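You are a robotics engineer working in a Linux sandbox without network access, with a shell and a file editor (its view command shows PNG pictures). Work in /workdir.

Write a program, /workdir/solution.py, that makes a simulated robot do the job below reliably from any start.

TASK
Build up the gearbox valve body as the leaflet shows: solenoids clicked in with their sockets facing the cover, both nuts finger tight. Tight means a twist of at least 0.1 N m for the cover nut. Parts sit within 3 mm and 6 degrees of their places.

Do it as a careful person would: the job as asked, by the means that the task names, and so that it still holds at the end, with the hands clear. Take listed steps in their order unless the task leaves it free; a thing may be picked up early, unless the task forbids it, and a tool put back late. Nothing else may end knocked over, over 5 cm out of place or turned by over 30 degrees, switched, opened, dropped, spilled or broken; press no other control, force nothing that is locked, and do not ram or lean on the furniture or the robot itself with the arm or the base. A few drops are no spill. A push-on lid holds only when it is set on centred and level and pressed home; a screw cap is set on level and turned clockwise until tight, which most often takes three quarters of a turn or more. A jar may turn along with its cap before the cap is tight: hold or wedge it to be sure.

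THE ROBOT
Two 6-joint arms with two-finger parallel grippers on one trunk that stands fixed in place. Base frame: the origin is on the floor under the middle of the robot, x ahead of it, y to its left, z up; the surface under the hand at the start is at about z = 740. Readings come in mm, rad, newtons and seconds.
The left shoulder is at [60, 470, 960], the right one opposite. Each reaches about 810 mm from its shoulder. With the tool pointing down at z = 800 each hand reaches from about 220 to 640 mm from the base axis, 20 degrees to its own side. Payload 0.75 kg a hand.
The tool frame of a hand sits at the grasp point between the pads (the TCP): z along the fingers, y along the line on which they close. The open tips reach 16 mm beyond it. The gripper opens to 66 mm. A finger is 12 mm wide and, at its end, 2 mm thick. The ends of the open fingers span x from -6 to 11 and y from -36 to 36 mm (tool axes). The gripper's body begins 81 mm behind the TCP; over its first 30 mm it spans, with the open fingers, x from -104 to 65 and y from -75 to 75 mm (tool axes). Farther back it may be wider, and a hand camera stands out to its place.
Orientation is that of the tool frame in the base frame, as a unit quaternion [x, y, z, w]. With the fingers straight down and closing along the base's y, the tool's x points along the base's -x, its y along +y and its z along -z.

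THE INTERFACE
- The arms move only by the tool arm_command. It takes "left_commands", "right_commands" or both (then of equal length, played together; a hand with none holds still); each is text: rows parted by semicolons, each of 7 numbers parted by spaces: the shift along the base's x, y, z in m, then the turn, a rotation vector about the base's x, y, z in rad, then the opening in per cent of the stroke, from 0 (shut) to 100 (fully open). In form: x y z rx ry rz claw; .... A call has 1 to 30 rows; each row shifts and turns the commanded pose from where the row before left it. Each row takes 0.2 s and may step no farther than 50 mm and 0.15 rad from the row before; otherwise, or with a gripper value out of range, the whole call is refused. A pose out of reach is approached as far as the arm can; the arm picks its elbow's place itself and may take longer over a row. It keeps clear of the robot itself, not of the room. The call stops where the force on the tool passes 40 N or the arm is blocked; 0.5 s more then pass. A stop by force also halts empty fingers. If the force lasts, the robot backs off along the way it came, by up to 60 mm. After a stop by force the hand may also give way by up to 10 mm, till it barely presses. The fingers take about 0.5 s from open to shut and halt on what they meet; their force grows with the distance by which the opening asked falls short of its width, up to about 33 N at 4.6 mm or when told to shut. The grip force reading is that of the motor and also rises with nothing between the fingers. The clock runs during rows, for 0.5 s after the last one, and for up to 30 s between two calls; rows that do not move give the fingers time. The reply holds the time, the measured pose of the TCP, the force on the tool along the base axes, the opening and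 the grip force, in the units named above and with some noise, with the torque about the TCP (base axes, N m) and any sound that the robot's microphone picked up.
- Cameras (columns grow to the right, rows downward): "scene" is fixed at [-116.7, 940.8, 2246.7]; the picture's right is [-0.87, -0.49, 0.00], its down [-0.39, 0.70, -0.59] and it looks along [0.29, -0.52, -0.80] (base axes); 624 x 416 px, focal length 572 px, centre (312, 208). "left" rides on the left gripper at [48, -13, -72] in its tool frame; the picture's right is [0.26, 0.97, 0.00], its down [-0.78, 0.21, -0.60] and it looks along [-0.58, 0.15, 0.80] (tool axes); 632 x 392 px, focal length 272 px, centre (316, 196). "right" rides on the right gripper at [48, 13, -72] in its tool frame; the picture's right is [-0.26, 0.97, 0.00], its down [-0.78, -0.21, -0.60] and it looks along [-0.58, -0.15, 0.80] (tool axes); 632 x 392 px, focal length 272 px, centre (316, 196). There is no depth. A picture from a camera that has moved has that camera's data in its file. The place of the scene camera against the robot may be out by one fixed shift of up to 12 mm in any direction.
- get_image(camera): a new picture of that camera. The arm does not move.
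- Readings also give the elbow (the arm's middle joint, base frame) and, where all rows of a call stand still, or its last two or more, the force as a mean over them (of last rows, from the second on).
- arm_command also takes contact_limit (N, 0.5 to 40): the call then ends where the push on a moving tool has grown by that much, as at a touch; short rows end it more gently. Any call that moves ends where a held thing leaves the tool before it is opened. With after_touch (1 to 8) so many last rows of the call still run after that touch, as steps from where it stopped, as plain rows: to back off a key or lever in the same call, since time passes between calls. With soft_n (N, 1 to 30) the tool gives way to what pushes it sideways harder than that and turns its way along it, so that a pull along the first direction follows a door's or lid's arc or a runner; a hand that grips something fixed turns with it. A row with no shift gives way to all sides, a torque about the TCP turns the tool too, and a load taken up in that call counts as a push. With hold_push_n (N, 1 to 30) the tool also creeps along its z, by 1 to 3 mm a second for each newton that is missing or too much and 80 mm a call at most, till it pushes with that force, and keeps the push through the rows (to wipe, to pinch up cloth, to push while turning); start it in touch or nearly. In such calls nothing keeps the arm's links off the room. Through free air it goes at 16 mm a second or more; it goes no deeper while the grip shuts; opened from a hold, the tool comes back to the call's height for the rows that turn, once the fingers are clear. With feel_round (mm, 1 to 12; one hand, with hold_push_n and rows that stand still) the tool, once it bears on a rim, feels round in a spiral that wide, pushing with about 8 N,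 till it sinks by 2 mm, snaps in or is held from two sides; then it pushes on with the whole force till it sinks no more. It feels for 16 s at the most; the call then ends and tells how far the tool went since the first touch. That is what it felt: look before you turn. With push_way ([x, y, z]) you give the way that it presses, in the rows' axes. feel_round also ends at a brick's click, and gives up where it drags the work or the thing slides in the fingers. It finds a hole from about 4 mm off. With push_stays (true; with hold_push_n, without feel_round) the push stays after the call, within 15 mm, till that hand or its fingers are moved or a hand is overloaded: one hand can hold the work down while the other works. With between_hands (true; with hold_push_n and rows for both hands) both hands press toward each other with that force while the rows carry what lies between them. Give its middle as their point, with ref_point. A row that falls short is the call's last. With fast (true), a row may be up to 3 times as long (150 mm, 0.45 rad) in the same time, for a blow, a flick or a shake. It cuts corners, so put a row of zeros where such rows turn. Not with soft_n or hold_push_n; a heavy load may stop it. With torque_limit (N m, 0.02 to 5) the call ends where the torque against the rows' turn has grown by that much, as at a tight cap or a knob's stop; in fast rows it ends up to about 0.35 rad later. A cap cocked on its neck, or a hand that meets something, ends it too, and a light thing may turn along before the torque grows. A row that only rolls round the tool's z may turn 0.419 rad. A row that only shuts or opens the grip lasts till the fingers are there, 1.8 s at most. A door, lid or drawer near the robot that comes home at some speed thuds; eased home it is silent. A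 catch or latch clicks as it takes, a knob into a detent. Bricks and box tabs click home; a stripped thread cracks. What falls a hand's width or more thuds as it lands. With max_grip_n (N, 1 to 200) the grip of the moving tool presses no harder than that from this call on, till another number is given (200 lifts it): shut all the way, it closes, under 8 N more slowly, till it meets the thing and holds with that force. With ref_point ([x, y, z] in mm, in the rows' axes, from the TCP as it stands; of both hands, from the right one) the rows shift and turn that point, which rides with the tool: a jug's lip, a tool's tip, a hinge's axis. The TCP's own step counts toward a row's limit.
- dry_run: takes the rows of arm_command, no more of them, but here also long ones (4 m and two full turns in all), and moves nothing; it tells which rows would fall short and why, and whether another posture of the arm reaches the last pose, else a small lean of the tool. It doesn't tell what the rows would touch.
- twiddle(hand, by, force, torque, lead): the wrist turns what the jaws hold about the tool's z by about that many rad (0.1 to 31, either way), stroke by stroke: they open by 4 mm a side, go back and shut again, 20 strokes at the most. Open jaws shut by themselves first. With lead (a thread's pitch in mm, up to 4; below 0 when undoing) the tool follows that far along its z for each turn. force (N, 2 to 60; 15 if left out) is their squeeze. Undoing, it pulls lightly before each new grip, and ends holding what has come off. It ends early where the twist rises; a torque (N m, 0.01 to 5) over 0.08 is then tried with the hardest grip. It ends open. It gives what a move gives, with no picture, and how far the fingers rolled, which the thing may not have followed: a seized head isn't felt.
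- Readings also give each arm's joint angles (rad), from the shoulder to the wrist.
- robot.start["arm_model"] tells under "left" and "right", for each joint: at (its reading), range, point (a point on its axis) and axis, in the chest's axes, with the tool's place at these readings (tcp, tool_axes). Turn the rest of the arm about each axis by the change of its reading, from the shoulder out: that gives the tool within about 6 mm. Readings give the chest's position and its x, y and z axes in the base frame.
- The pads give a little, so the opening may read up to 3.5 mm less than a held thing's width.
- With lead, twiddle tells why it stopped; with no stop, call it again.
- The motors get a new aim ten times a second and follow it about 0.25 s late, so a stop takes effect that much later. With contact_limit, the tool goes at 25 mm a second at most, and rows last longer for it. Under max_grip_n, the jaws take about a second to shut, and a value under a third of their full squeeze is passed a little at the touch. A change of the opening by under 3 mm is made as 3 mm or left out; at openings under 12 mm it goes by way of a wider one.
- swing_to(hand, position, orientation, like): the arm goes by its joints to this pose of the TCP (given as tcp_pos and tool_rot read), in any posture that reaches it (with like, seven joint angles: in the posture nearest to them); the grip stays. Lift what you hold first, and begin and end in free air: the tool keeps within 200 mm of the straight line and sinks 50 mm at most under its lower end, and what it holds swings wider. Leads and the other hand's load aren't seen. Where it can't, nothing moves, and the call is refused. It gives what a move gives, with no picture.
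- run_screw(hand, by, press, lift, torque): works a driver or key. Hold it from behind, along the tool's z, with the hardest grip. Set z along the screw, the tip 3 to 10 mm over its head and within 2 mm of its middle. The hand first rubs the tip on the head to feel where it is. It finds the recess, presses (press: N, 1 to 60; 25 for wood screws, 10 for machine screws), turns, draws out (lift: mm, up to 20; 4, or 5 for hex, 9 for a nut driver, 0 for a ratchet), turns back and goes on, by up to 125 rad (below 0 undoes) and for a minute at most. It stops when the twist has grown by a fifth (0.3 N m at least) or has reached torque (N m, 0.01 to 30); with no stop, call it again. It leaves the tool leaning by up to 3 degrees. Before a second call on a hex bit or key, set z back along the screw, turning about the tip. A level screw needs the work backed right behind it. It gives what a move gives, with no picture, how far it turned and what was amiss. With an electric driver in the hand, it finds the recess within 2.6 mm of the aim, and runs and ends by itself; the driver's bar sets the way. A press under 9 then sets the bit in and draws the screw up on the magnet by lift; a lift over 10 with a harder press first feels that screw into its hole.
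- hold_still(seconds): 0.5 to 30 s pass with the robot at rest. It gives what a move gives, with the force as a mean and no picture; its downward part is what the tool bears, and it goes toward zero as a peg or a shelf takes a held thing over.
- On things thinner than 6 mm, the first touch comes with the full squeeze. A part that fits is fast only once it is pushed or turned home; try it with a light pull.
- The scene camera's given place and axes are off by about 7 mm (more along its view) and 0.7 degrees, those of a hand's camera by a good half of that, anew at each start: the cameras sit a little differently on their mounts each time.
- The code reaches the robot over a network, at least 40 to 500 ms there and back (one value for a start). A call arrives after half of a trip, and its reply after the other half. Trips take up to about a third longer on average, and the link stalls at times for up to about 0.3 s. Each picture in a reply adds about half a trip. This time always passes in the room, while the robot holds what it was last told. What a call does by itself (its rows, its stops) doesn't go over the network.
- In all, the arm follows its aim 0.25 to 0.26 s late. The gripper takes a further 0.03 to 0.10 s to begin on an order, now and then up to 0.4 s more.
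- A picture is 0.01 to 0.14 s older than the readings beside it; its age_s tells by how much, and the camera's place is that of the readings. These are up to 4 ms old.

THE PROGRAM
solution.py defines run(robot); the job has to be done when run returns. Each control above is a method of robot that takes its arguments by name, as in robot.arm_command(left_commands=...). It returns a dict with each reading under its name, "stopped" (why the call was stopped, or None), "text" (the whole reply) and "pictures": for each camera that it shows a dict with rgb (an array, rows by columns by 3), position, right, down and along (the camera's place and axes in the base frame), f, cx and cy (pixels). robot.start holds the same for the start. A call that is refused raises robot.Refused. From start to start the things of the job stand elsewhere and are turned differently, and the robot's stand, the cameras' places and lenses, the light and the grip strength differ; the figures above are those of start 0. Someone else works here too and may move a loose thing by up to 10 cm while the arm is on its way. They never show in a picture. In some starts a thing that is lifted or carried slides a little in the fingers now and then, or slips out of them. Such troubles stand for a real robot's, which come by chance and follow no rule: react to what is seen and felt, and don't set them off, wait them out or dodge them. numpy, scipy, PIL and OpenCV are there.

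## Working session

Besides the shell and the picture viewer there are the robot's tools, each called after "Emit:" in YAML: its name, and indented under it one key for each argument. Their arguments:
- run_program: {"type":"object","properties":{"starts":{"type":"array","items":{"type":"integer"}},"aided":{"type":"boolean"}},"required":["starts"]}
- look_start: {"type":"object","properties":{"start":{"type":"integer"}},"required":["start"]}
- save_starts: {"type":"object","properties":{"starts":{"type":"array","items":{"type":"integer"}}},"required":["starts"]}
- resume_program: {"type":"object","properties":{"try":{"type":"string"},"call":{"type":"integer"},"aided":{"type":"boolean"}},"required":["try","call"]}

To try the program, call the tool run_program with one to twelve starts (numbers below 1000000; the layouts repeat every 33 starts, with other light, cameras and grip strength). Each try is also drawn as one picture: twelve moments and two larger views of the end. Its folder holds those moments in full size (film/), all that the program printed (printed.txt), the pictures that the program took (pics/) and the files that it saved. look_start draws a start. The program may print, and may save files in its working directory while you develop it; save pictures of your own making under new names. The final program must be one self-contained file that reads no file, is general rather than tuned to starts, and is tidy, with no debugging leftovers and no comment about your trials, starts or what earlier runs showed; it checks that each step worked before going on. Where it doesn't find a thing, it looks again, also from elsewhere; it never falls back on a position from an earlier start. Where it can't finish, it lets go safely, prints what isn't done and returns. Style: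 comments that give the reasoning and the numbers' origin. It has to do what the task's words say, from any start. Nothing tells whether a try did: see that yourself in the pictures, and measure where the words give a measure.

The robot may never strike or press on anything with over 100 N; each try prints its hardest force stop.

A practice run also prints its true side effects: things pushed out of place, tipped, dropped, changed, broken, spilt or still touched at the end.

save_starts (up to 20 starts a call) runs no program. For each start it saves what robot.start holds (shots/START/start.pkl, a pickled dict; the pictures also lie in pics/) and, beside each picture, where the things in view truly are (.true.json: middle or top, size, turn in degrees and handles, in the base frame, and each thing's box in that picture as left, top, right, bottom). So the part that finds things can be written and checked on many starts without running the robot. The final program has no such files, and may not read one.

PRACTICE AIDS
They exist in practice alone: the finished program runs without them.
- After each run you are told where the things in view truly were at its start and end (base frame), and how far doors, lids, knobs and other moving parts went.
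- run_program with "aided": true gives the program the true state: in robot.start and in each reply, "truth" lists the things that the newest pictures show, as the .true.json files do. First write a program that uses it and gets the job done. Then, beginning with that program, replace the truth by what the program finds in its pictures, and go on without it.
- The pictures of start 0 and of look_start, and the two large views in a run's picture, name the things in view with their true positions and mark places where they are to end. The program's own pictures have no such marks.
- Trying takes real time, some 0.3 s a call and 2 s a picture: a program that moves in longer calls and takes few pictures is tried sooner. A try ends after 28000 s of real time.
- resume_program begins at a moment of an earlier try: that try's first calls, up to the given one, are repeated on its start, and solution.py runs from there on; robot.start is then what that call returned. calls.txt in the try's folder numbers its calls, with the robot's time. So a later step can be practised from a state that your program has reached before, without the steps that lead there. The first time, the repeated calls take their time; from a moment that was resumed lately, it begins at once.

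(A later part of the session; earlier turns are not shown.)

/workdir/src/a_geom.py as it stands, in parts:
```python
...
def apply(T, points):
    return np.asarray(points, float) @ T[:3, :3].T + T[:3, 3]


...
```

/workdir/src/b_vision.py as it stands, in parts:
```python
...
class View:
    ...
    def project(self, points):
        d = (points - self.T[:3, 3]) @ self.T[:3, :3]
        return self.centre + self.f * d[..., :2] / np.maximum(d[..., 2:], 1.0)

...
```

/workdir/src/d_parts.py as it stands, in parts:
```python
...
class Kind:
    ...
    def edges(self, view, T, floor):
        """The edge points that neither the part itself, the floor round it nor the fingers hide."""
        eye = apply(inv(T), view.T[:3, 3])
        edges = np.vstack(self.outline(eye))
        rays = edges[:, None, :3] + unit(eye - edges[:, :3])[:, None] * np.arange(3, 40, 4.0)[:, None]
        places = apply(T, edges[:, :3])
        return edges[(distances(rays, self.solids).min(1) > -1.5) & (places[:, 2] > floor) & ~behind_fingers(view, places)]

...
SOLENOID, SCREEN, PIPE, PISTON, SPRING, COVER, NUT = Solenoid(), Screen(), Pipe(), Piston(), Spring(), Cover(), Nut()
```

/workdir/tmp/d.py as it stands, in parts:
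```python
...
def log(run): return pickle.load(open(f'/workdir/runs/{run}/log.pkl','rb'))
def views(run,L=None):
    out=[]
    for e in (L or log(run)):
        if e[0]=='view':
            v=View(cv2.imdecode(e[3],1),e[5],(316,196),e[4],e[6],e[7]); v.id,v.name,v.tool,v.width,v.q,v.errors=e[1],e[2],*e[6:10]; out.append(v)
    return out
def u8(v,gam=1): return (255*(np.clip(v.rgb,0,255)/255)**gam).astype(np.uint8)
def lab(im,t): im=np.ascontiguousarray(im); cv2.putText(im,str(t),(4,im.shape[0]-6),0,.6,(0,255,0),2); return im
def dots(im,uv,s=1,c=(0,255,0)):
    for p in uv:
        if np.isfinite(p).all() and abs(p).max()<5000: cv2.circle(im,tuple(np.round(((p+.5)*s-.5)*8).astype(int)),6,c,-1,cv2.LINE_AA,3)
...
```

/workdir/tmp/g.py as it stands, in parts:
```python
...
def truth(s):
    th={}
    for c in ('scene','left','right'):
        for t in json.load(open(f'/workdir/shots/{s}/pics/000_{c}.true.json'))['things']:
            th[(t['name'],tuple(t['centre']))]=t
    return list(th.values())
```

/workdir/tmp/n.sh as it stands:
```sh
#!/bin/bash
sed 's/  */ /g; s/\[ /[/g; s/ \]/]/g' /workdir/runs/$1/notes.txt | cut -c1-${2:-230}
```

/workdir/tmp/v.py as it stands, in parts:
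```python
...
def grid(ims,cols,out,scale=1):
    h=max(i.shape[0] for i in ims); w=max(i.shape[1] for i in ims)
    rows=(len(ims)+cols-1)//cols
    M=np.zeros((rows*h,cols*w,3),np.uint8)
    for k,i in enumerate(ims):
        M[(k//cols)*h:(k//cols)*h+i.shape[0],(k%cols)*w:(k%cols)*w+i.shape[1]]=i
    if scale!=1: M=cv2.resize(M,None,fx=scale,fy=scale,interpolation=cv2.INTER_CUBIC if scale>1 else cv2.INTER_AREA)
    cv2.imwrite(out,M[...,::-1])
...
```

View /workdir/runs/024_start7/film.png

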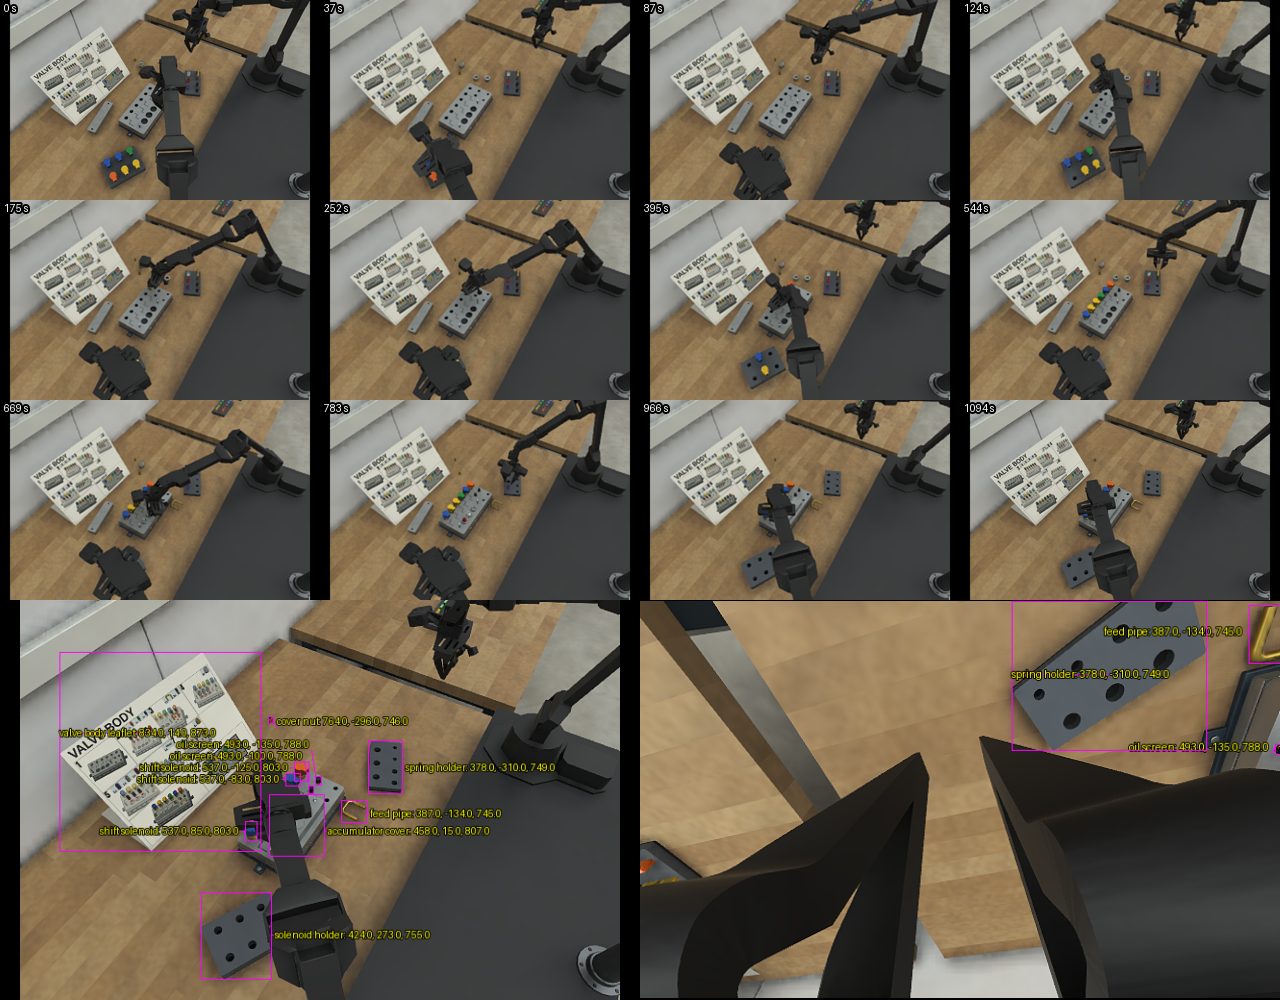

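```bash
cd /workdir/tmp; cat v.py | head -20; cat > s1.py <<'E'
from d import *
run=sys.argv[1]; ids=[int(a) for a in sys.argv[2:]]
L=log(run); V={v.id:v for v in views(run,L)}; H={e[1]:e for e in L if e[0]=='hold'}
K={k.name:k for k in (SOLENOID,SCREEN,PIPE,PISTON,SPRING,COVER,NUT)}
ims=[]
for i in ids:
    v=V[i]; im=cv2.resize(u8(v,.8)[60:360,170:470],None,fx=1.4,fy=1.4,interpolation=cv2.INTER_CUBIC)
    if i in H:
        k=K[H[i][2]]; e=k.edges(v,H[i][3],-1e9); dots(im,(v.project(apply(H[i][3],e[:,:3]))-[170,60]),1.4)
    ims.append(lab(im,i))
grid(ims,3,'/workdir/tmp/o.png')
E
OMP_NUM_THREADS=1 python3 s1.py 024_start7 405 409 411 414 423 450
```

```text
import sys,pickle,cv2,numpy as np
def logs(run): return pickle.load(open(f'/workdir/runs/{run}/log.pkl','rb'))
def img(e): return e[2]['pictures'][e[0]]['rgb']
def grid(ims,cols,out,scale=1):
    h=max(i.shape[0] for i in ims); w=max(i.shape[1] for i in ims)
    rows=(len(ims)+cols-1)//cols
    M=np.zeros((rows*h,cols*w,3),np.uint8)
    for k,i in enumerate(ims):
        M[(k//cols)*h:(k//cols)*h+i.shape[0],(k%cols)*w:(k%cols)*w+i.shape[1]]=i
    if scale!=1: M=cv2.resize(M,None,fx=scale,fy=scale,interpolation=cv2.INTER_CUBIC if scale>1 else cv2.INTER_AREA)
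    cv2.imwrite(out,M[...,::-1])
def plot(panels,out,w=1200,h=150):
    cols=[(0,0,0),(200,80,0),(0,0,220),(0,150,0),(150,0,150),(0,150,200)]
    M=np.full((h*len(panels),w,3),255,np.uint8)
    for k,Y in enumerate(panels):
        Y=np.array(Y,float); Y=Y[:,None] if Y.ndim==1 else Y; lo,hi=np.nanmin(Y),np.nanmax(Y)+1e-9
        for c in range(Y.shape[1]):
            P=np.c_[50+np.arange(len(Y))*(w-60)/max(len(Y)-1,1),k*h+8+(hi-Y[:,c])/(hi-lo)*(h-16)]
            cv2.polylines(M,[(P*16).astype(np.int32)],False,cols[c%6],1,cv2.LINE_AA,4)
        cv2.putText(M,'%.1f'%hi,(0,k*h+14),0,.4,(0,0,0));cv2.putText(M,'%.1f'%lo,(0,k*h+h-6),0,.4,(0,0,0)); cv2.line(M,(0,k*h),(w,k*h),(180,180,180))
```

View /workdir/tmp/o.png

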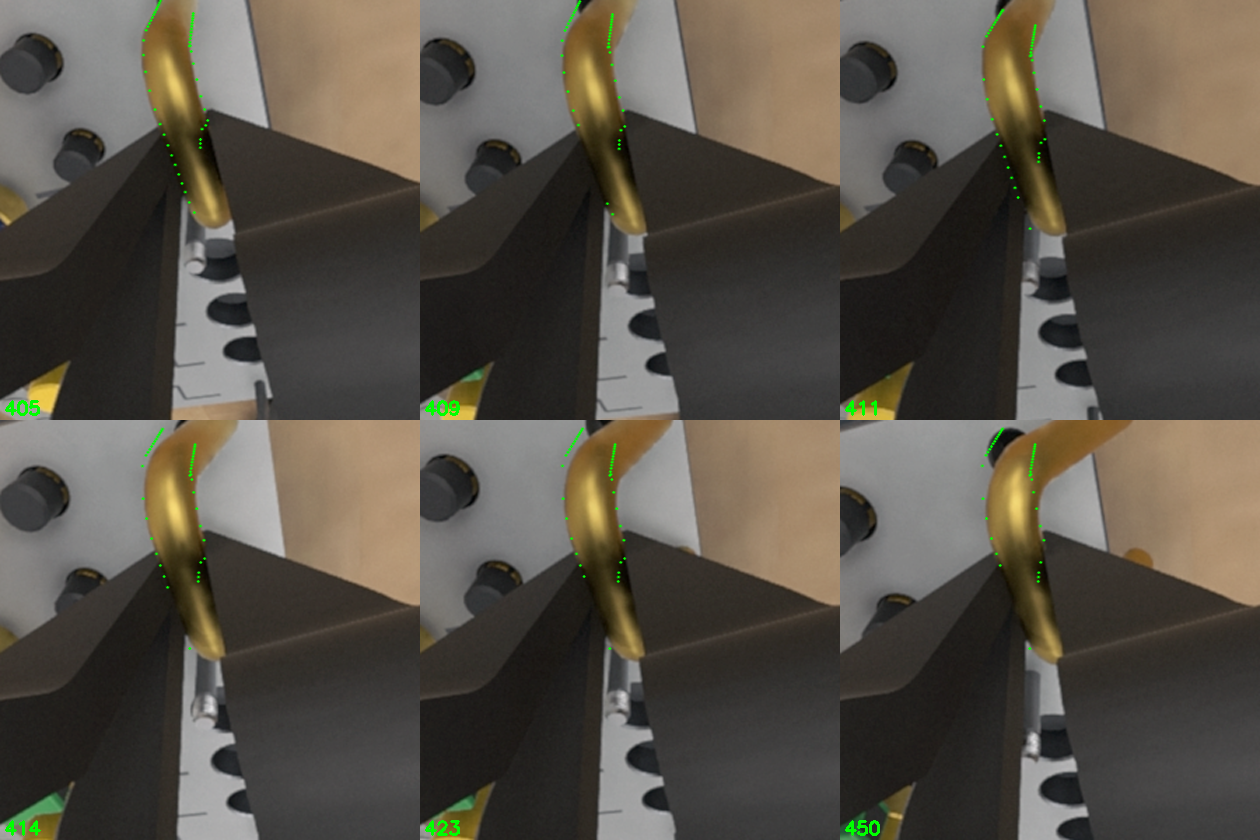

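```bash
cd /workdir/tmp; cat > s2.py <<'E'
from d import *
run,name,a,b=sys.argv[1],sys.argv[2],int(sys.argv[3]),int(sys.argv[4])
for e in log(run):
    if e[0]=='call' and a<=e[1]<=b and e[2]=='get_image':
        for t in e[4].get('truth',[]):
            if name in t['name']: print(e[1],{k:v for k,v in t.items() if k not in('box','name','size','handles')})
E
python3 s2.py 024_start7 pipe 390 460 | cut -c1-200; python3 s2.py 024_start0 pipe 300 420 | cut -c1-200 | tail -12;  for s in 0 3 5 9 11 21 26; do ./n.sh 024_start$s 150 | grep -v '^ body\|^survey' | awk '/^pipe/{f=1} /^piston/{f=0} f' | grep "^pipe\|inside\|misfit"; done
```

```text
393 {'centre': [374.0, -357.0, 772.0], 'yaw': -65.0, 'tilt': 0, 'foot_top_z': [746.0, 799.0]}
395 {'centre': [374.0, -357.0, 772.0], 'yaw': -65.0, 'tilt': 0, 'foot_top_z': [746.0, 799.0]}
405 {'centre': [442.0, -118.0, 827.0], 'yaw': 90.0, 'tilt': 1, 'foot_top_z': [800.0, 854.0]}
409 {'centre': [440.0, -118.0, 818.0], 'yaw': 90.0, 'tilt': 8, 'foot_top_z': [791.0, 845.0]}
411 {'centre': [438.0, -120.0, 824.0], 'yaw': 92.0, 'tilt': 8, 'foot_top_z': [796.0, 852.0]}
414 {'centre': [442.0, -120.0, 818.0], 'yaw': 91.0, 'tilt': 15, 'foot_top_z': [791.0, 845.0]}
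416 {'centre': [436.0, -118.0, 826.0], 'yaw': 92.0, 'tilt': 15, 'foot_top_z': [799.0, 853.0]}
423 {'centre': [438.0, -117.0, 818.0], 'yaw': 92.0, 'tilt': 19, 'foot_top_z': [792.0, 845.0]}
425 {'centre': [435.0, -119.0, 829.0], 'yaw': 92.0, 'tilt': 20, 'foot_top_z': [802.0, 856.0]}
436 {'centre': [435.0, -119.0, 818.0], 'yaw': 92.0, 'tilt': 23, 'foot_top_z': [792.0, 844.0]}
438 {'centre': [434.0, -119.0, 834.0], 'yaw': 92.0, 'tilt': 24, 'foot_top_z': [807.0, 860.0]}
450 {'centre': [429.0, -121.0, 811.0], 'yaw': 91.0, 'tilt': 34, 'foot_top_z': [786.0, 836.0]}
457 {'centre': [387.0, -134.0, 745.0], 'yaw': 89.0, 'tilt': 90, 'foot_top_z': [740.0, 750.0]}
459 {'centre': [387.0, -134.0, 745.0], 'yaw': 89.0, 'tilt': 90, 'foot_top_z': [740.0, 750.0]}
344 {'centre': [443.0, -18.0, 794.0], 'yaw': -90.0, 'tilt': 0, 'foot_top_z': [768.0, 821.0]}
347 {'centre': [443.0, -18.0, 794.0], 'yaw': -90.0, 'tilt': 0, 'foot_top_z': [768.0, 821.0]}
354 {'centre': [443.0, -18.0, 794.0], 'yaw': -90.0, 'tilt': 0, 'foot_top_z': [768.0, 821.0]}
361 {'centre': [443.0, -18.0, 794.0], 'yaw': -90.0, 'tilt': 0, 'foot_top_z': [768.0, 821.0]}
367 {'centre': [443.0, -18.0, 794.0], 'yaw': -90.0, 'tilt': 0, 'foot_top_z': [768.0, 821.0]}
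372 {'centre': [443.0, -18.0, 794.0], 'yaw': -90.0, 'tilt': 0, 'foot_top_z': [768.0, 821.0]}
380 {'centre': [443.0, -18.0, 794.0], 'yaw': -90.0, 'tilt': 0, 'foot_top_z': [768.0, 821.0]}
393 {'centre': [443.0, -18.0, 794.0], 'yaw': -90.0, 'tilt': 0, 'foot_top_z': [768.0, 821.0]}
396 {'centre': [443.0, -18.0, 794.0], 'yaw': -90.0, 'tilt': 0, 'foot_top_z': [768.0, 821.0]}
403 {'centre': [443.0, -18.0, 794.0], 'yaw': -90.0, 'tilt': 0, 'foot_top_z': [768.0, 821.0]}
410 {'centre': [443.0, -18.0, 794.0], 'yaw': -90.0, 'tilt': 0, 'foot_top_z': [768.0, 821.0]}
420 {'centre': [443.0, -18.0, 794.0], 'yaw': -90.0, 'tilt': 0, 'foot_top_z': [768.0, 821.0]}
pipe brass right [-49.2 -98.] [90. 15. 0. 0.] 1.66 0.0 0.0 call 266
 inside [1.07 2.19 -0.37 0.85 -0.33 -0.33] [0.8 1.7 6.9]
 inside [0.24 0.33 -5.59 0.31 -0.06 0.06] [1.7 0.7 2.5]
 misfit 296 40 0.91 0.91 [0.48 -0.02 0.41 -0.07 -0.01 -0.11] 1.26
pipe brass right [-49.2 -98.] [90. 15. 0. 0.] 1.41 0.0 0.0 call 324
 inside [2.18 0.94 -0.95 0.74 -0.34 -0.24] [1.5 0.2 11.2]
 inside [1.6 1.45 -0.88 0.64 -0.29 -0.14] [-4.1 -4. 9.8]
 inside [1.92 1.46 -0.81 0.65 -0.43 -0.39] [2.1 0.4 12.5]
 inside [0.12 -0.31 -10.86 0.05 0.04 0.07] [-3. -3.9 0.9]
 misfit 367 41 0.87 0.87 [0.64 0.03 -0.6 -0.07 0.09 -0.92] 0.91
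pipe brass right [-49.2 -98.] [90. 15. 0. 0.] 1.18 180.0 0.0 call 342
 inside [0.2 -0.57 -6.22 0.15 -0.37 0.12] [1.6 1.8 1.2]
 misfit 363 37 0.84 0.84 [0.59 -0.08 2.63 -0.09 0.28 1.23] 1.11
 misfit 374 39 0.83 0.83 [-0.25 -0. 0.71 -0.19 0.31 -0.36] 0.57
pipe brass right [-49.2 -98.] [90. 10. 0. 0.] 1.41 0.0 0.0 call 308
 inside [0.73 0.16 -8.15 0.1 -0.13 0.04] [0.3 1.4 1.4]
 misfit 333 32 0.94 0.94 [0.55 0.1 0.63 0.13 0.04 0.88] 1.59
pipe brass right [-49.2 -98.] [90. 10. 0. 0.] 0.98 180.0 0.0 call 335
 inside [3.11 -1.56 -6.26 0.2 -0.52 0.05] [2.2 0.9 1.4]
 misfit 357 41 0.89 0.89 [0.43 -0.24 1.36 -0.36 0.26 1.12] 1.14
 misfit 368 38 0.79 0.79 [-0.13 0.11 -0. 0.32 0.13 0.31] 0.61
pipe brass right [-49.2 -98.] [90. 15. 0. 0.] 1.61 180.0 0.0 call 360
 inside [1.19 2.28 -0.99 0.81 -0.34 -0.11] [0.6 1.1 5.6]
 inside [0.58 0.93 -6.9 0.18 -0.06 0.17] [-2.8 -3.6 3.7]
 misfit 393 32 0.78 0.78 [0.07 0.04 -2.75 0.02 -0.22 0.1] 1.12
pipe brass right [-49.2 -98.] [90. 10. 0. 0.] 1.67 180.0 0.0 call 345
 inside [0.29 -0.3 -7.54 0.13 -0.21 -0.] [0.6 1.8 1.3]
 misfit 375 33 0.77 0.77 [0.65 0.11 2.24 0.1 -0.18 1.35] 1.2
 misfit 385 30 0.83 0.83 [-0.19 0.05 -7.16 0.07 0.04 -0.61] 0.9
```

```bash
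cd /workdir/tmp; cat > s3.py <<'E'
import sys,re,collections,glob
import numpy as np
T=collections.defaultdict(list); M=collections.defaultdict(list)
for f in sorted(glob.glob(f'/workdir/runs/{sys.argv[1]}*/notes.txt')):
    cur=None
    for l in open(f):
        m=re.match(r'(solenoid|screen|pipe|piston|spring|cover|nut) \w+ (left|right) (stop)?',l)
        if m: cur=(m[1],m[2],m[3] or ''); T[cur].append(0); first=True
        elif l.startswith('    over'): T[cur][-1]+=1
        elif l.startswith('    misfit'):
            v=re.findall(r'-?\d+\.?\d*',l); M[cur[0]].append([float(x) for x in v[3:10]])
for k in sorted(T): print(k,''.join(str(min(n,9)) for n in T[k]))
np.set_printoptions(suppress=True,precision=2,linewidth=200)
for k in M:
    A=np.array(M[k]); print(k,len(A),'sure min/med',A[:,0].min(),np.median(A[:,0]),'med',np.median(A[:,1:],0),'sd',A[:,1:].std(0))
E
python3 s3.py 024
```

```text
('cover', 'left', '') 1012111
('cover', 'left', 'stop') 0000
('nut', 'left', '') 111111111
('nut', 'right', 'stop') 000000000000000
('pipe', 'right', '') 21214151
('piston', 'left', '') 111111111101111
('piston', 'right', '') 11021111
('piston', 'right', 'stop') 0000000000000000000000
('screen', 'left', '') 1
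('screen', 'right', '') 112422121111111
('solenoid', 'left', '') 1111111111131111131122171112231111211111111123
('solenoid', 'left', 'stop') 2211111
('solenoid', 'right', '') 11
('spring', 'left', '') 1111111111111
('spring', 'right', '') 11111
('spring', 'right', 'stop') 00000000000
solenoid 48 sure min/med 0.65 0.8 med [-0.42 -0.04  0.51 -0.07  0.3  -0.03] sd [0.28 0.26 0.83 0.22 0.44 0.3 ]
screen 16 sure min/med 0.35 0.89 med [-0.04  0.1  -0.65  0.01 -0.15 -0.01] sd [0.2  0.19 0.89 0.05 0.13 0.07]
pipe 11 sure min/med 0.1 0.83 med [0.43 0.04 0.63 0.02 0.09 0.1 ] sd [0.34 0.11 2.63 0.19 0.18 0.77]
piston 28 sure min/med 0.88 0.97 med [-0.07  0.11  0.6   0.03  0.01 -0.01] sd [0.24 0.28 0.65 0.2  0.25 0.13]
spring 20 sure min/med 0.57 0.73 med [-0.02 -0.04  0.04  0.06  0.3   0.03] sd [0.36 0.46 1.63 0.24 0.16 0.11]
cover 6 sure min/med 0.66 0.7 med [ 0.79  0.68  0.32  0.11 -0.23  0.03] sd [0.29 0.15 0.43 0.15 0.19 0.06]
nut 9 sure min/med 0.94 0.96 med [-0.05  0.24  0.07  0.    0.08 -7.79] sd [0.2  0.21 0.55 0.09 0.11 4.07]
```

```bash
cd /workdir/tmp; ./n.sh 024_start21 150 | grep -v '^ body' | awk '/^piston/{f=1} f' | head -42;  python3 s2.py 024_start21 piston 425 452 | cut -c1-200
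```

```text
piston grey right stop [-165. -80.] [0. 0. 0. 0.] 0.0 15.0 60.0 call 393
 pick 395 76 0.84 0.84 [0.2 -1.27 2.04 -0.01 0.04 -0.07]
 at [-0.13 0.38 -0.2 -0.03 -0.21 -0.08]
 width 29.0 [-0.37 0.4 -0.54 -0.16 -0.1 -0.07]
 hold 402 79 0.85 [-0.01 -0.1 0.65 -0.02 -0.2 -0.06] 79 0.85 [-0.09 -0.12 0.85 -0.02 -0.32 -0.2]
 set down [0.63 1.34 -0.67 0.39 -0.32 -0.01]
piston grey left [-34.2 75.1] [0. 0. 0. 0.] 0.0 -120.0 -45.0 call 406
 pick 409 82 0.9 0.9 [2.13 2.22 0.45 0. 0.01 0.]
 at [0.51 -1.14 0.58 -0.33 -0.14 -0.01]
 width 28.8 [1.61 -3.23 1.68 -0.9 -0.22 0.24]
 hold 419 72 0.81 [-1.16 -0.02 0.08 -0.01 -0.06 -0.01] 72 0.81 [-1.24 0. 0.27 -0.01 -0.01 0.04]
 over 0 [1.06 0.09 1.59 -0.14 -0.38 -0.11] 515.55
 inside [0.52 -0.05 -1.67 -0.29 -0.44 -0.02] [-2.9 2.7 8.7]
 hold 427 55 0.62 [0.15 0.11 -0.4 -0.02 -0.79 0.02] 68 0.78 [1.08 -0.01 -1.07 0. -4.6 -0.05]
 foot [0.18 0.38 -7.25] -8.37
 slide 8.37 0.0 0.0 [-0.49 0.83 2.9] [-1.6 1.8 4.3]
 slide 2.9 0.0 0.0 [-0.49 0.72 2.2] [-4.9 4.5 1.9]
 down [-0.49 0.72 2.2 -0.14 -0.38 -0.1] [-4.9 4.5 1.9]
 press 5.0 [-0.59 0.72 0.2 -0.14 -0.38 -0.1] [-0.1 0.4 6.4] 28.6
 press 10.0 [-0.29 0.52 -0.2 -0.24 -0.34 0.05] [0. 0.9 12.1] 28.6
 press 15.0 [-0.09 0.52 -0.7 -0.09 -0.29 0.3] [-1.1 -0.3 15.3] 28.6
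 misfit 436 63 0.94 0.94 [-0.07 0.05 0.56 0.05 0.13 0.07] 0.56
piston grey right stop [-165. -80.] [0. 5. 0. 0.] 0.08 15.0 60.0 call 436
 pick 439 85 0.91 0.91 [-0.77 -0.89 1.7 -0.01 0.01 0.22]
 at [0.47 0.62 0.75 0.1 -0.21 0.06]
 width 28.3 [3.12 1.13 3.52 0.4 -0.63 -0.02]
 #446 t=723.9 arm_command stopped in row 7 (right hand): the held thing left the tool; the commanded pose is now the measured one ['stopped in row 7 (
ASTRAY the piston slipped out of the fingers
survey right -235 [('spr', 'red', 1.05, True), ('spr', 'whi', 1.16, True), ('spr', 'pur', 0.86, True), ('pis', 'gre', 0.32, True), ('nut', 'bra', 0.57
piston grey right stop [-165. -80.] [0. 5. 0. 0.] 0.06 30.0 60.0 call 459
 pick 461 29 0.31 0.31 [3.14 1.65 -0.2 -0.01 -0. -0.55]
 pick 461 30 0.32 0.32 [3.07 1.59 -0.24 0. -0.01 -0.53]
 pick 461 30 0.32 0.32 [3.35 1.72 -0.49 -0.01 -0. -0.61]
ASTRAY the piston is no longer where it was
survey right -235 [('spr', 'red', 0.98, True), ('spr', 'whi', 1.21, True), ('spr', 'pur', 0.7, True), ('pis', 'gre', 0.21, False), ('nut', 'bra', 0.64
survey right -125 [('spr', 'red', 2.17, True), ('spr', 'whi', 1.6, True), ('spr', 'pur', 2.11, True), ('pis', 'gre', 0.38, True), ('nut', 'bra', 1.91,
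piston grey right stop [-165. -80.] [0. 5. 0. 0.] 0.06 30.0 60.0 call 485
 pick 487 29 0.31 0.31 [2.39 1.93 0.16 -0.02 0.01 -0.35]
 pick 487 30 0.32 0.32 [2.67 2.02 -0.22 -0.02 0.01 -0.35]
 pick 487 31 0.33 0.33 [2.73 2.07 -0.34 -0.02 0.01 -0.28]
ASTRAY the piston is no longer where it was
survey right -235 [('spr', 'red', 1.02, True), ('spr', 'whi', 1.22, True), ('spr', 'pur', 0.8, True), ('pis', 'gre', 0.3, False), ('nut', 'bra', 0.51,
427 {'centre': [628.0, -88.0, 752.0], 'yaw': -117.0, 'tilt': 0, 'foot_top_z': [740.0, 764.0]}
427 {'centre': [578.0, -232.0, 752.0], 'yaw': -94.0, 'tilt': 0, 'foot_top_z': [740.0, 764.0]}
427 {'centre': [458.0, 155.0, 796.0], 'yaw': -23.0, 'tilt': 6, 'foot_top_z': [782.0, 810.0]}
436 {'centre': [628.0, -88.0, 752.0], 'yaw': -117.0, 'tilt': 0, 'foot_top_z': [740.0, 764.0]}
436 {'centre': [578.0, -232.0, 752.0], 'yaw': -94.0, 'tilt': 0, 'foot_top_z': [740.0, 764.0]}
436 {'centre': [458.0, 155.0, 788.0], 'yaw': -24.0, 'tilt': 0, 'foot_top_z': [776.0, 800.0]}
439 {'centre': [628.0, -88.0, 752.0], 'yaw': -117.0, 'tilt': 0, 'foot_top_z': [740.0, 764.0]}
439 {'centre': [578.0, -232.0, 752.0], 'yaw': -94.0, 'tilt': 0, 'foot_top_z': [740.0, 764.0]}
439 {'centre': [458.0, 155.0, 788.0], 'yaw': -24.0, 'tilt': 0, 'foot_top_z': [776.0, 800.0]}
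449 {'centre': [628.0, -88.0, 752.0], 'yaw': -117.0, 'tilt': 0, 'foot_top_z': [740.0, 764.0]}
449 {'centre': [544.0, -172.0, 755.0], 'yaw': -145.0, 'tilt': 90, 'foot_top_z': [736.0, 774.0]}
449 {'centre': [458.0, 155.0, 788.0], 'yaw': -24.0, 'tilt': 0, 'foot_top_z': [776.0, 800.0]}
451 {'centre': [628.0, -88.0, 752.0], 'yaw': -117.0, 'tilt': 0, 'foot_top_z': [740.0, 764.0]}
451 {'centre': [544.0, -172.0, 755.0], 'yaw': -145.0, 'tilt': 90, 'foot_top_z': [736.0, 774.0]}
451 {'centre': [458.0, 155.0, 788.0], 'yaw': -24.0, 'tilt': 0, 'foot_top_z': [776.0, 800.0]}
```

```bash
cd /workdir/tmp; cat > s4.py <<'E'
# things whose true place on the bench changed between sightings
from d import *
for run in sorted(glob.glob(f'/workdir/runs/{sys.argv[1]}*')):
    run=run.split('/')[-1]; seen=[]; 
    for e in log(run):
        if e[0]=='call' and e[2]=='get_image':
            for t in e[4].get('truth',[]):
                c=np.array(t['centre']); n=t['name']
                if t['foot_top_z'][0]>742 or 'leaflet' in n or (abs(c[0]-327)<12 and t['tilt']<5 and 'holder' not in n): continue
                if not any(m==n and np.linalg.norm(c-p)<5 for m,p in seen):
                    seen.append((n,c))
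                    if e[1]>62: print(run,e[1],n,c,'tilt',t['tilt'],'dR %.0f dL %.0f'%(np.hypot(c[0]-60,c[1]+470),np.hypot(c[0]-60,c[1]-470)),'was',[p[:2].astype(int).tolist() for m,p in seen[:-1] if m==n and np.linalg.norm(c-p)<105])
E
python3 s4.py 024
```

```text
024_start0 477 cover nut [ 530. -210.  746.] tilt 0 dR 537 dL 827 was []
024_start0 715 cover nut [ 674. -117.  746.] tilt 0 dR 708 dL 849 was [[679, -193]]
024_start11 598 accumulator cover [629. 342. 755.] tilt 0 dR 992 dL 583 was [[701, 269]]
024_start21 449 accumulator piston [ 544. -172.  755.] tilt 90 dR 568 dL 804 was [[578, -232]]
024_start26 479 accumulator piston [684. -33. 752.] tilt 0 dR 762 dL 801 was [[627, -110]]
024_start5 440 accumulator piston [313.  65. 752.] tilt 0 dR 592 dL 478 was []
024_start7 457 feed pipe [ 387. -134.  745.] tilt 90 dR 469 dL 687 was []
024_start7 613 accumulator cover [664. 185. 755.] tilt 0 dR 891 dL 668 was [[669, 131]]
024_start7 638 accumulator cover [609. 259. 755.] tilt 0 dR 913 dL 588 was [[664, 185]]
024_start9 555 accumulator cover [605. 400. 755.] tilt 0 dR 1027 dL 549 was [[643, 373]]
```

```bash
cd /workdir/tmp; for s in 3 9; do echo == $s; ./n.sh 024_start$s 330 | grep -v '^ body\|^ step\|^ open\|^ shut\|^ turned' | awk '/^nut/{f=1} f' | tail -n +12 | cut -c1-250| head -34; python3 s2.py 024_start$s nut 0 900 | cut -d' ' -f3-9 | sort | uniq -c | awk '$1>1'; done; echo;  ./n.sh 024_start5 150 | grep -v '^ body' | awk '/^piston/{f=1} f' | grep -B8 -A3 ASTRAY | head -20
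```

```text
== 3
 set down [0.7 2.37 -0.58 0.11 0.1 -0.06]
nut brass left [-34.2 113.1] [0. 0. 0. 0.] 0.07 -60.0 0.0 call 675
 pick 678 51 1.0 1.0 [1.18 1.54 1.06 0. 0.01 0.72]
 at [-0.73 0.5 -0.41 0.05 0.03 0.02]
 width 12.0 [-0.34 0.5 -0.41 0.06 0.03 -0.08]
 hold 688 40 0.83 [-0.06 -0.05 -0.16 0. 0.01 -0.01] 43 0.9 [-1.07 0.31 1.31 0. -3.21 -0.22]
 over 0 [0.26 0.13 1.35 -0.13 -0.24 -0.07] 480.75
 on [0.46 -0.8 -1.25] 0.52 [2.5 -2.1 10.5] [0.08, 0.16, 0.01] 12.0
 forth [2.8 -0.36 -1.71] -2.61 [5. -3.3 2.6] [-0.05, -0.07, -0.01] 12.0
 pull [1.73 -0.25 0.83] -2.61 [13.6 -9.4 -19.7] [-0.26, -0.28, 0.05] 12.0
 misfit 779 48 0.94 0.94 [-0.05 0.31 0.77 0.03 0.12 -9.63] 0.91
Traceback (most recent call last):
 File "solution.py", line 1474, in run
 try: _run(_Rec(robot))
 ~~~~^^^^^^^^^^^^^
 File "solution.py", line 1442, in run
 job.fit(seat)
 ~~~~~~~^^^^^^
 File "solution.py", line 1407, in fit
 carry = plan(bench, self.arms, [part for part in parts if part.stops] or parts, seat)
 File "solution.py", line 1027, in plan
 raise Trouble("no grip reaches both the part and its place")
<run_path>.Trouble: no grip reaches both the part and its place

cpu 47.11
== 9
 over 0 [0.17 0.58 -1.2 -0.36 0.02 0.15] 497.67
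 on [0.46 0.01 0.21] -0.39 [0.1 -0.1 9.] [0.04, 0.2, 0.04] 12.2
 forth [2.78 -1.64 -0.21] -2.62 [3.3 -2.1 2.9] [-0.05, -0.06, 0.07] 12.2
 pull [0.33 -1.83 2.54] -2.62 [8.4 -5.9 -16.9] [-0.12, -0.23, 0.04] 12.2
 #721 t=1173.3 arm_command stopped in row 1 (left hand): the held thing left the tool; the commanded pose is now the measured one ['stopped in row 1 (left hand): the held thing left the tool; the commanded pose is now the measured one']
 misfit 725 50 1.0 1.0 [-0.44 -0.04 0.65 -0.08 0.07 -4.39] 0.91
nut brass right stop [-165. -40.] [0. 30. 0. 0.] 51.08 0.0 0.0 call 725
 pick 729 42 1.0 1.0 [0.47 0.47 -0.37 -0. 0.01 -1.25]
 at [6.02 0.56 19.32 1.59 -1.24 -0.76]
 width 0.0 [6.02 0.56 19.42 1.59 -1.24 -0.76]
ASTRAY the fingers closed at 0 mm on the nut
survey right -235 [('nut', 'bra', 1.31, True)] {}
nut brass right stop [-165. -40.] [0. 30. 0. 0.] 41.76 0.0 0.0 call 768
 pick 770 42 1.0 1.0 [0.79 0.21 -0.5 -0.01 0.01 1.45]
 at [4.65 4.23 19.88 1.42 -1.68 0.]
 width 0.0 [4.03 4.05 19.79 1.39 -1.43 -0.11]
ASTRAY the fingers closed at 0 mm on the nut
survey right -235 [('nut', 'bra', 1.29, True)] {}
nut brass right stop [-165. -40.] [0. 30. 0. 0.] 40.17 0.0 0.0 call 806
 pick 808 52 1.0 1.0 [0.33 0.22 0.03 0. 0.02 0.99]
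 at [4.9 3.16 19.36 1.44 -1.63 -0.49]
 width 0.0 [4.8 3.06 19.56 1.41 -1.63 -0.39]
ASTRAY the fingers closed at 0 mm on the nut
survey right -235 [('nut', 'bra', 1.32, True)] {}
nut brass right stop [-165. -40.] [0. 30. 0. 0.] 54.98 0.0 0.0 call 842
 pick 844 42 1.0 1.0 [0.52 0.37 -0.58 -0. 0.01 -2.11]
 at [3.64 3.87 19.77 1.32 -0.88 0.32]
 width 0.0 [4.04 4.27 20.17 1.35 -1.02 0.34]
ASTRAY the fingers closed at 0 mm on the nut
 #869 t=1369.8 arm_command None ['right hand out of reach, approached as far as the arm can: row 2 (row 2: joint 2 at its end (1 is at the shoulder); short by 29.0 mm and 0.035 rad)']
Traceback (most recent call last):
 File "solution.py", line 1410, in fit
 self.pick(carry)
 ~~~~~~~~~^^^^^^^

 at [-0.82 -0.43 0.59 -0.01 -0.05 0.11]
 width 28.3 [-1.81 -0.94 0.64 -0.1 0.28 0.11]
 hold 432 80 0.88 [1. 0.02 0.13 0.01 0.05 -0.01] 80 0.88 [1.05 0.02 0.06 0.01 0.02 -0.02]
 set down [0.06 1.31 0.31 0.08 -0.24 -0.29]
piston grey left [-34.2 35.1] [0. 0. 0. 0.] 0.0 -120.0 -45.0 call 437
 pick 440 1 0.01 0.0 [0. 0. -0. 0. -0. 0.]
 pick 440 4 0.05 0.0 [-2.13 -14.6 0.29 -0.01 0. -0.32]
 pick 440 2 0.03 0.0 [-20.49 -12.18 0.13 -0. 0. -0.]
ASTRAY the piston is no longer where it was
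survey right -235 [('spr', 'red', 1.3, True), ('spr', 'whi', 1.23, True), ('spr', 'pur', 0.96, True), ('pis', 'gre', 1.67, True), ('nut', 'bra', 1.8, 
survey right -125 [('spr', 'red', 2.61, True), ('spr', 'whi', 2.11, True), ('spr', 'pur', 2.06, True), ('pis', 'gre', 2.82, True), ('nut', 'bra', 3.01
piston grey left [-34.2 35.1] [0. 0. 0. 0.] 0.0 -60.0 -45.0 call 465
```

```bash
cd /workdir/tmp; cat > s5.py <<'E'
from d import *
run,name=sys.argv[1:3]; last=None
for e in log(run):
    if e[0]=='call' and e[2]=='get_image':
        cur=sorted((tuple(map(int,t['centre'])) for t in e[4].get('truth',[]) if name in t['name']))
        if cur and cur!=last and e[1]>int(sys.argv[3]) and e[1]<int(sys.argv[4]): print(e[1],int(e[4]['t']),cur,end=' ; ')
        if cur: last=cur
print()
E
python3 s5.py 024_start0 nut 0 720 | cut -c1-900; python3 s5.py 024_start3 nut 0 720 | cut -c1-900; ./n.sh 024_start3 400 | grep "^survey\|^nut\|ASTR" | cut -c1-330; python3 s5.py 024_start7 nut 0 100| cut -c1-300;
```

```text
survey left 300 [('sol', 'blu', 1.38, True), ('sol', 'gre', 1.58, True), ('sol', 'yel', 1.26, True), ('sol', 'yel', 1.01, True), ('sol', 'blu', 1.25, True), ('sol', 'ora', 0.34, True), ('cov', 'gre', 1.68, True)] {}
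survey right -235 [('scr', 'bla', 1.25, True), ('pip', 'bra', 1.26, True), ('spr', 'red', 0.7, True), ('spr', 'whi', 1.39, True), ('spr', 'pur', 0.39, True), ('scr', 'bla', 0.57, True), ('pis', 'gre', 1.66, True), ('pis', 'gre', 0.92, True), ('pis', 'gre', 0.68, True), ('nut', 'bra', 1.11, True), ('nut', 'bra', 1.73, True)] {}
nut brass right stop [-165. 40.] [0. 30. 0. 0.] 3.46 0.0 60.0 call 646
ASTRAY the nut is no longer where it was
survey right -235 [('nut', 'bra', 1.8, True), ('nut', 'bra', 1.7, True)] {}
nut brass right stop [-165. -40.] [0. 40. 0. 0.] 8.04 0.0 0.0 call 661
nut brass left [-34.2 113.1] [0. 0. 0. 0.] 0.07 -60.0 0.0 call 675Traceback (most recent call last):
  File "/workdir/tmp/s5.py", line 6, in <module>
    if cur and cur!=last and e[1]>int(sys.argv[3]) and e[1]<int(sys.argv[4]): print(e[1],int(e[4]['t']),cur,end=' ; ')
                                                                                             ~~~~^^^^^
KeyError: 't'
Traceback (most recent call last):
  File "/workdir/tmp/s5.py", line 6, in <module>
    if cur and cur!=last and e[1]>int(sys.argv[3]) and e[1]<int(sys.argv[4]): print(e[1],int(e[4]['t']),cur,end=' ; ')
                                                                                             ~~~~^^^^^
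KeyError: 't'
```

```bash
cd /workdir/tmp; sed -i "s/int(e\[4\]\['t'\]),//" s5.py; python3 s5.py 024_start0 nut 0 720 | cut -c1-900; python3 s5.py 024_start3 nut 0 720 | cut -c1-900; cat a16.py | head -50; cat g.py
```

```text
39 [(679, -193, 746)] ; 477 [(530, -210, 746)] ; 567 [(679, -193, 746)] ; 587 [(327, 2, 746)] ; 598 [(458, 193, 842)] ; 711 [(458, 193, 826)] ; 715 [(674, -117, 746)] ; 

from d import *
import sys
V={v.id:v for v in views(sys.argv[1])}
ids=[int(i) for i in sys.argv[2:]] or sorted(V)
grid([lab(u8(V[i]),i) for i in ids],3,'a.png',0.85)
import numpy as np, pickle, json
def load(s): return pickle.load(open(f'/workdir/shots/{s}/start.pkl','rb'))
def ray(p,u,v):
    d=np.array(p['along'])+np.array(p['right'])*(u-p['cx'])/p['f']+np.array(p['down'])*(v-p['cy'])/p['f']
    return d/np.linalg.norm(d)
def hit(p,u,v,z):
    d=ray(p,u,v); o=np.array(p['position']); return o+d*(z-o[2])/d[2]
def proj(p,X):
    d=np.asarray(X,float)-np.array(p['position'])
    return np.stack([p['cx']+p['f']*(d@np.array(p['right']))/(d@np.array(p['along'])),p['cy']+p['f']*(d@np.array(p['down']))/(d@np.array(p['along']))],-1)
def truth(s):
    th={}
    for c in ('scene','left','right'):
        for t in json.load(open(f'/workdir/shots/{s}/pics/000_{c}.true.json'))['things']:
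            th[(t['name'],tuple(t['centre']))]=t
    return list(th.values())
```

```bash
cd /workdir/tmp; cat a32.py; python3 - <<'E'
from g import *
for s in range(33):
    T=truth(s); print(s,[ (t['name'].split()[-1],*[int(x) for x in t['centre'][:2]]) for t in T if 'nut' in t['name'] or 'leaflet' in t['name'] or t['name'].endswith('body')], end=' ')
print([t for t in T if 'leaflet' in t['name']])
E
```

```text
from d import *
from g import truth, load
KINDS={k.name:k for k in (SOLENOID,SCREEN,PIPE,PISTON,SPRING,COVER,NUT)}
class R: pass
for s in map(int,sys.argv[1:]):
    r=R(); r.start=load(s); TR=truth(s); arms=[Arm(r,'left'),Arm(r,'right')]
    ys=np.mean([t['centre'][1] for t in TR if 'solenoid' in t['name']])
    by=80 if ys>300 else -20
    body=[t for t in TR if 'body' in t['name']]
    for a in arms: a.errors[12:14]=[-2.5,30-by]
    B=Bench()
    for t in TR:
        K=KINDS.get(t['name'].split()[1])
        if not K: continue
        T=at(t['centre'][0]-492.5,t['centre'][1]-by,K.stored)@rz((t['yaw']+90)*DEG)@at(4.5 if K is SOLENOID else 0)
        B.loose.append(Part(K,'x',T,K.floor))
        if K.floor>TABLE: B.trays.append(post(*T[:2,3],32,TABLE,K.floor))
    out=[]; t0=time.time()
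    for seat in LEAFLET:
        parts=[p for p in B.loose if p.kind is seat.kind][:1]
        if not parts: out.append(seat.kind.name[:3]+'?'); continue
        parts[0].paint=seat.paint; o=seat.kind.name[:3]
        for k in range(3):
            try: c=plan(B,arms,parts,seat)
            except Trouble: o+=' FAIL'; B.loose.remove(parts[0]); break
            o+=' %s%d%s/%.0f'%(c.arm.name[0].upper(),round(c.grip[1]/DEG),'~%d'%round(c.grip[2]/DEG) if c.grip[2] else '',c.cost); c.part.T=c.seat.T
            if c.seat is seat: B.loose.remove(c.part); B.fitted.append(c.part); break
        out.append(o)
    print(s,by,round(ys),'%.0fs'%(time.time()-t0),'|'.join(out))
0 [] 1 [] 2 [] 3 [] 4 [] 5 [] 6 [] 7 [] 8 [('nut', 504, -233)] 9 [] 10 [] 11 [] 12 [] 13 [] 14 [] 15 [] 16 [] 17 [] 18 [] 19 [] 20 [] 21 [] 22 [] 23 [] 24 [] 25 [] 26 [] 27 [] 28 [] 29 [] 30 [] 31 [] 32 [] []
```

```bash
cd /workdir/tmp; cat > s6.py <<'E'
import sys,re,collections,glob
import numpy as np
np.set_printoptions(suppress=True,precision=1,linewidth=200)
D=collections.defaultdict(list)
num=lambda l:[float(x) for x in re.findall(r'-?\d+\.?\d*',l)]
for f in sorted(glob.glob(f'/workdir/runs/{sys.argv[1]}*/notes.txt')):
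    for l in open(f):
        m=re.match(r'(solenoid|screen|pipe|piston|spring|cover|nut) \w+ (left|right) (stop)?',l)
        if m: cur=(m[1],m[2])
        elif l.startswith('  pick'): pk=num(l)[4:7]
        elif l.startswith('    at'): a=num(l)[:3]
        elif l.startswith('    width'):
            w=num(l)
            if w[0]>1: D[cur].append(pk+a+list(np.subtract(w[1:4],a)))
for k in sorted(D):
    A=np.array(D[k]); print(k,len(A),'pick mean',A[:,:3].mean(0),'sd',A[:,:3].std(0),'at sd',A[:,3:6].std(0),'close mean',A[:,6:].mean(0),'sd',A[:,6:].std(0),'max dz',A[:,8].max().round(1))
E
python3 s6.py 024; cat j.py; python3 j.py 024_start21 440 445
```

```text
('cover', 'left') 9 pick mean [ 0.9 -0.2  0. ] sd [1.  1.9 0.8] at sd [0.4 0.3 0.6] close mean [ 0.5 -0.1  0.1] sd [0.9 0.5 0.8] max dz 1.0
('nut', 'left') 9 pick mean [0.6 1.6 0.3] sd [0.9 1.  0.6] at sd [0.6 0.6 0.6] close mean [0.1 0.2 0.2] sd [0.6 0.3 0.4] max dz 1.1
('nut', 'right') 9 pick mean [-0.1 -0.4  0.2] sd [0.7 0.7 0.5] at sd [0.6 0.7 0.8] close mean [0.3 0.2 0.4] sd [0.5 0.6 0.7] max dz 1.9
('pipe', 'right') 8 pick mean [ 0.5 -1.1 -0.5] sd [0.7 0.6 0.5] at sd [0.4 0.4 0.6] close mean [ 0.2  0.1 -0.1] sd [0.4 0.4 0.3] max dz 0.2
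('piston', 'left') 14 pick mean [1.1 2.3 0.3] sd [1.  1.9 1. ] at sd [0.5 0.6 0.8] close mean [ 0.2 -0.4 -0.2] sd [0.4 0.9 0.9] max dz 1.5
('piston', 'right') 22 pick mean [-0.3 -0.4  0.3] sd [0.7 0.6 0.8] at sd [0.6 0.4 0.7] close mean [0.4 0.1 0.1] sd [1.  0.6 1. ] max dz 2.8
('screen', 'left') 1 pick mean [ 1.6 -0.4  0.6] sd [0. 0. 0.] at sd [0. 0. 0.] close mean [ 0.7 -0.8  0.3] sd [0. 0. 0.] max dz 0.3
('screen', 'right') 15 pick mean [ 0.5  0.  -0.2] sd [1.2 1.1 0.7] at sd [0.5 0.4 0.6] close mean [ 0.1 -0.  -0.1] sd [0.6 0.4 0.5] max dz 1.3
('solenoid', 'left') 53 pick mean [-1.   0.5  0.5] sd [1.2 1.  0.9] at sd [0.5 0.5 0.6] close mean [ 0.1  0.  -0.1] sd [0.4 0.4 0.3] max dz 0.9
('solenoid', 'right') 2 pick mean [-0.3  0.3 -0.7] sd [0.3 0.1 0.2] at sd [0.2 0.8 0.4] close mean [-0.3  0.  -1.1] sd [0.3 0.8 0.2] max dz -0.9
('spring', 'left') 13 pick mean [0.8 0.1 0. ] sd [1.1 1.9 0.5] at sd [0.5 0.4 0.6] close mean [ 0.  -0.2  0.1] sd [0.7 0.9 1. ] max dz 2.9
('spring', 'right') 16 pick mean [-0.9 -0.9  0.2] sd [0.8 1.  0.6] at sd [0.4 0.5 0.6] close mean [-0.   0.1  0.1] sd [0.5 0.6 0.6] max dz 2.1
from d import *
class _R: pass
def replay(run,L=None):
    """yields per call: (n, arm name, aim q, measured q, rows, reply)"""
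    L=L or log(run); first=next(e[4] for e in L if e[0]=='call')
    r=_R(); r.start=first; A={n:Arm(r,n) for n in ('left','right')}; C={}; out=[]
    for e in L:
        if e[0]!='call': continue
        k,kw,rep=e[2:5]
        if k=='swing_to': n=kw['hand']; C[n]=pose(Rotation.from_quat(kw['orientation']).as_matrix(),kw['position']); rows=0
        elif k=='arm_command':
            n='left' if 'left_commands' in kw else 'right'; R=np.array([[float(x) for x in row.split()] for row in kw[n+'_commands'].split(';')]); rows=len(R)
            for row in R: C[n]=nudge(C[n],row[:6]*[1000,1000,1000,1,1,1])
        elif k=='twiddle': n=kw['hand']; rows=-1
        else: continue
        A[n].read(rep); aim=A[n].unchain(C[n])[0]
        out.append((e[1],n,aim,A[n].q.copy(),rows,rep))
        if rep['stopped']: C[n]=A[n].chain(A[n].q)
    return out,A
if __name__=='__main__':
    out,A=replay(sys.argv[1]); np.set_printoptions(precision=1)
    for a,b in zip(sys.argv[2::2],sys.argv[3::2]):
        last=None
        for n,name,aim,q,rows,rep in out:
            if int(a)<=n<=int(b):
                if last is not None: print(n,rows,'daim',(aim-last[0])*1e3,'dq',(q-last[1])*1e3,'aim-q',(aim-q)*1e3,'dtcp',np.array(rep[name+'_tcp_pos'])-last[2])
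                else: print('q',np.round(q,2).tolist(),'up',lead(q,np.ones(6))*1e3,'down',lead(q,-np.ones(6))*1e3)
                last=aim,q,np.array(rep[name+'_tcp_pos'])
q [0.48, 0.95, 0.98, -0.13, 1.14, 0.12] up [ 2.1 -8.3  0.7  3.   3.4  2. ] down [ -2.1 -41.3 -14.5  -3.   -3.6  -2. ]
441 3 daim [ -4.2  19.4 -11.2  -0.2 -23.3   0.4] dq [ -0.   23.9  -6.1   3.9 -17.2  -1.4] aim-q [ -4.8  -8.3 -13.5   2.7  -2.8  -7.1] dtcp [  0.4   1.2 -11.8]
442 1 daim [-1.3 -0.2 15.8 -0.5  8.  -0.9] dq [-0.3  0.8  7.3 -1.   2.6 -1.6] aim-q [-5.8 -9.3 -4.9  3.3  2.6 -6.4] dtcp [-2.4 -1.7 -2.6]
443 1 daim [ -1.2 -34.  -17.1  -0.   -8.   -0.4] dq [-2.2 -2.4 -5.9  1.4 -2.8 -3. ] aim-q [ -4.8 -40.9 -16.2   1.9  -2.7  -3.9] dtcp [2.9 0.4 3.1]
444 1 daim [0. 0. 0. 0. 0. 0.] dq [-1.8 -0.7 -8.   2.  -0.4 -1.1] aim-q [ -3.  -40.3  -8.2  -0.   -2.3  -2.8] dtcp [2.6 0.6 2.7]
445 3 daim [ -1.1 -18.3 -11.    2.1  23.   -1.8] dq [  0.2 -24.7   1.7  -0.8   4.4  -1.5] aim-q [ -4.4 -33.9 -21.    2.8  16.4  -3.1] dtcp [ 2.7  1.3 13.7]
```

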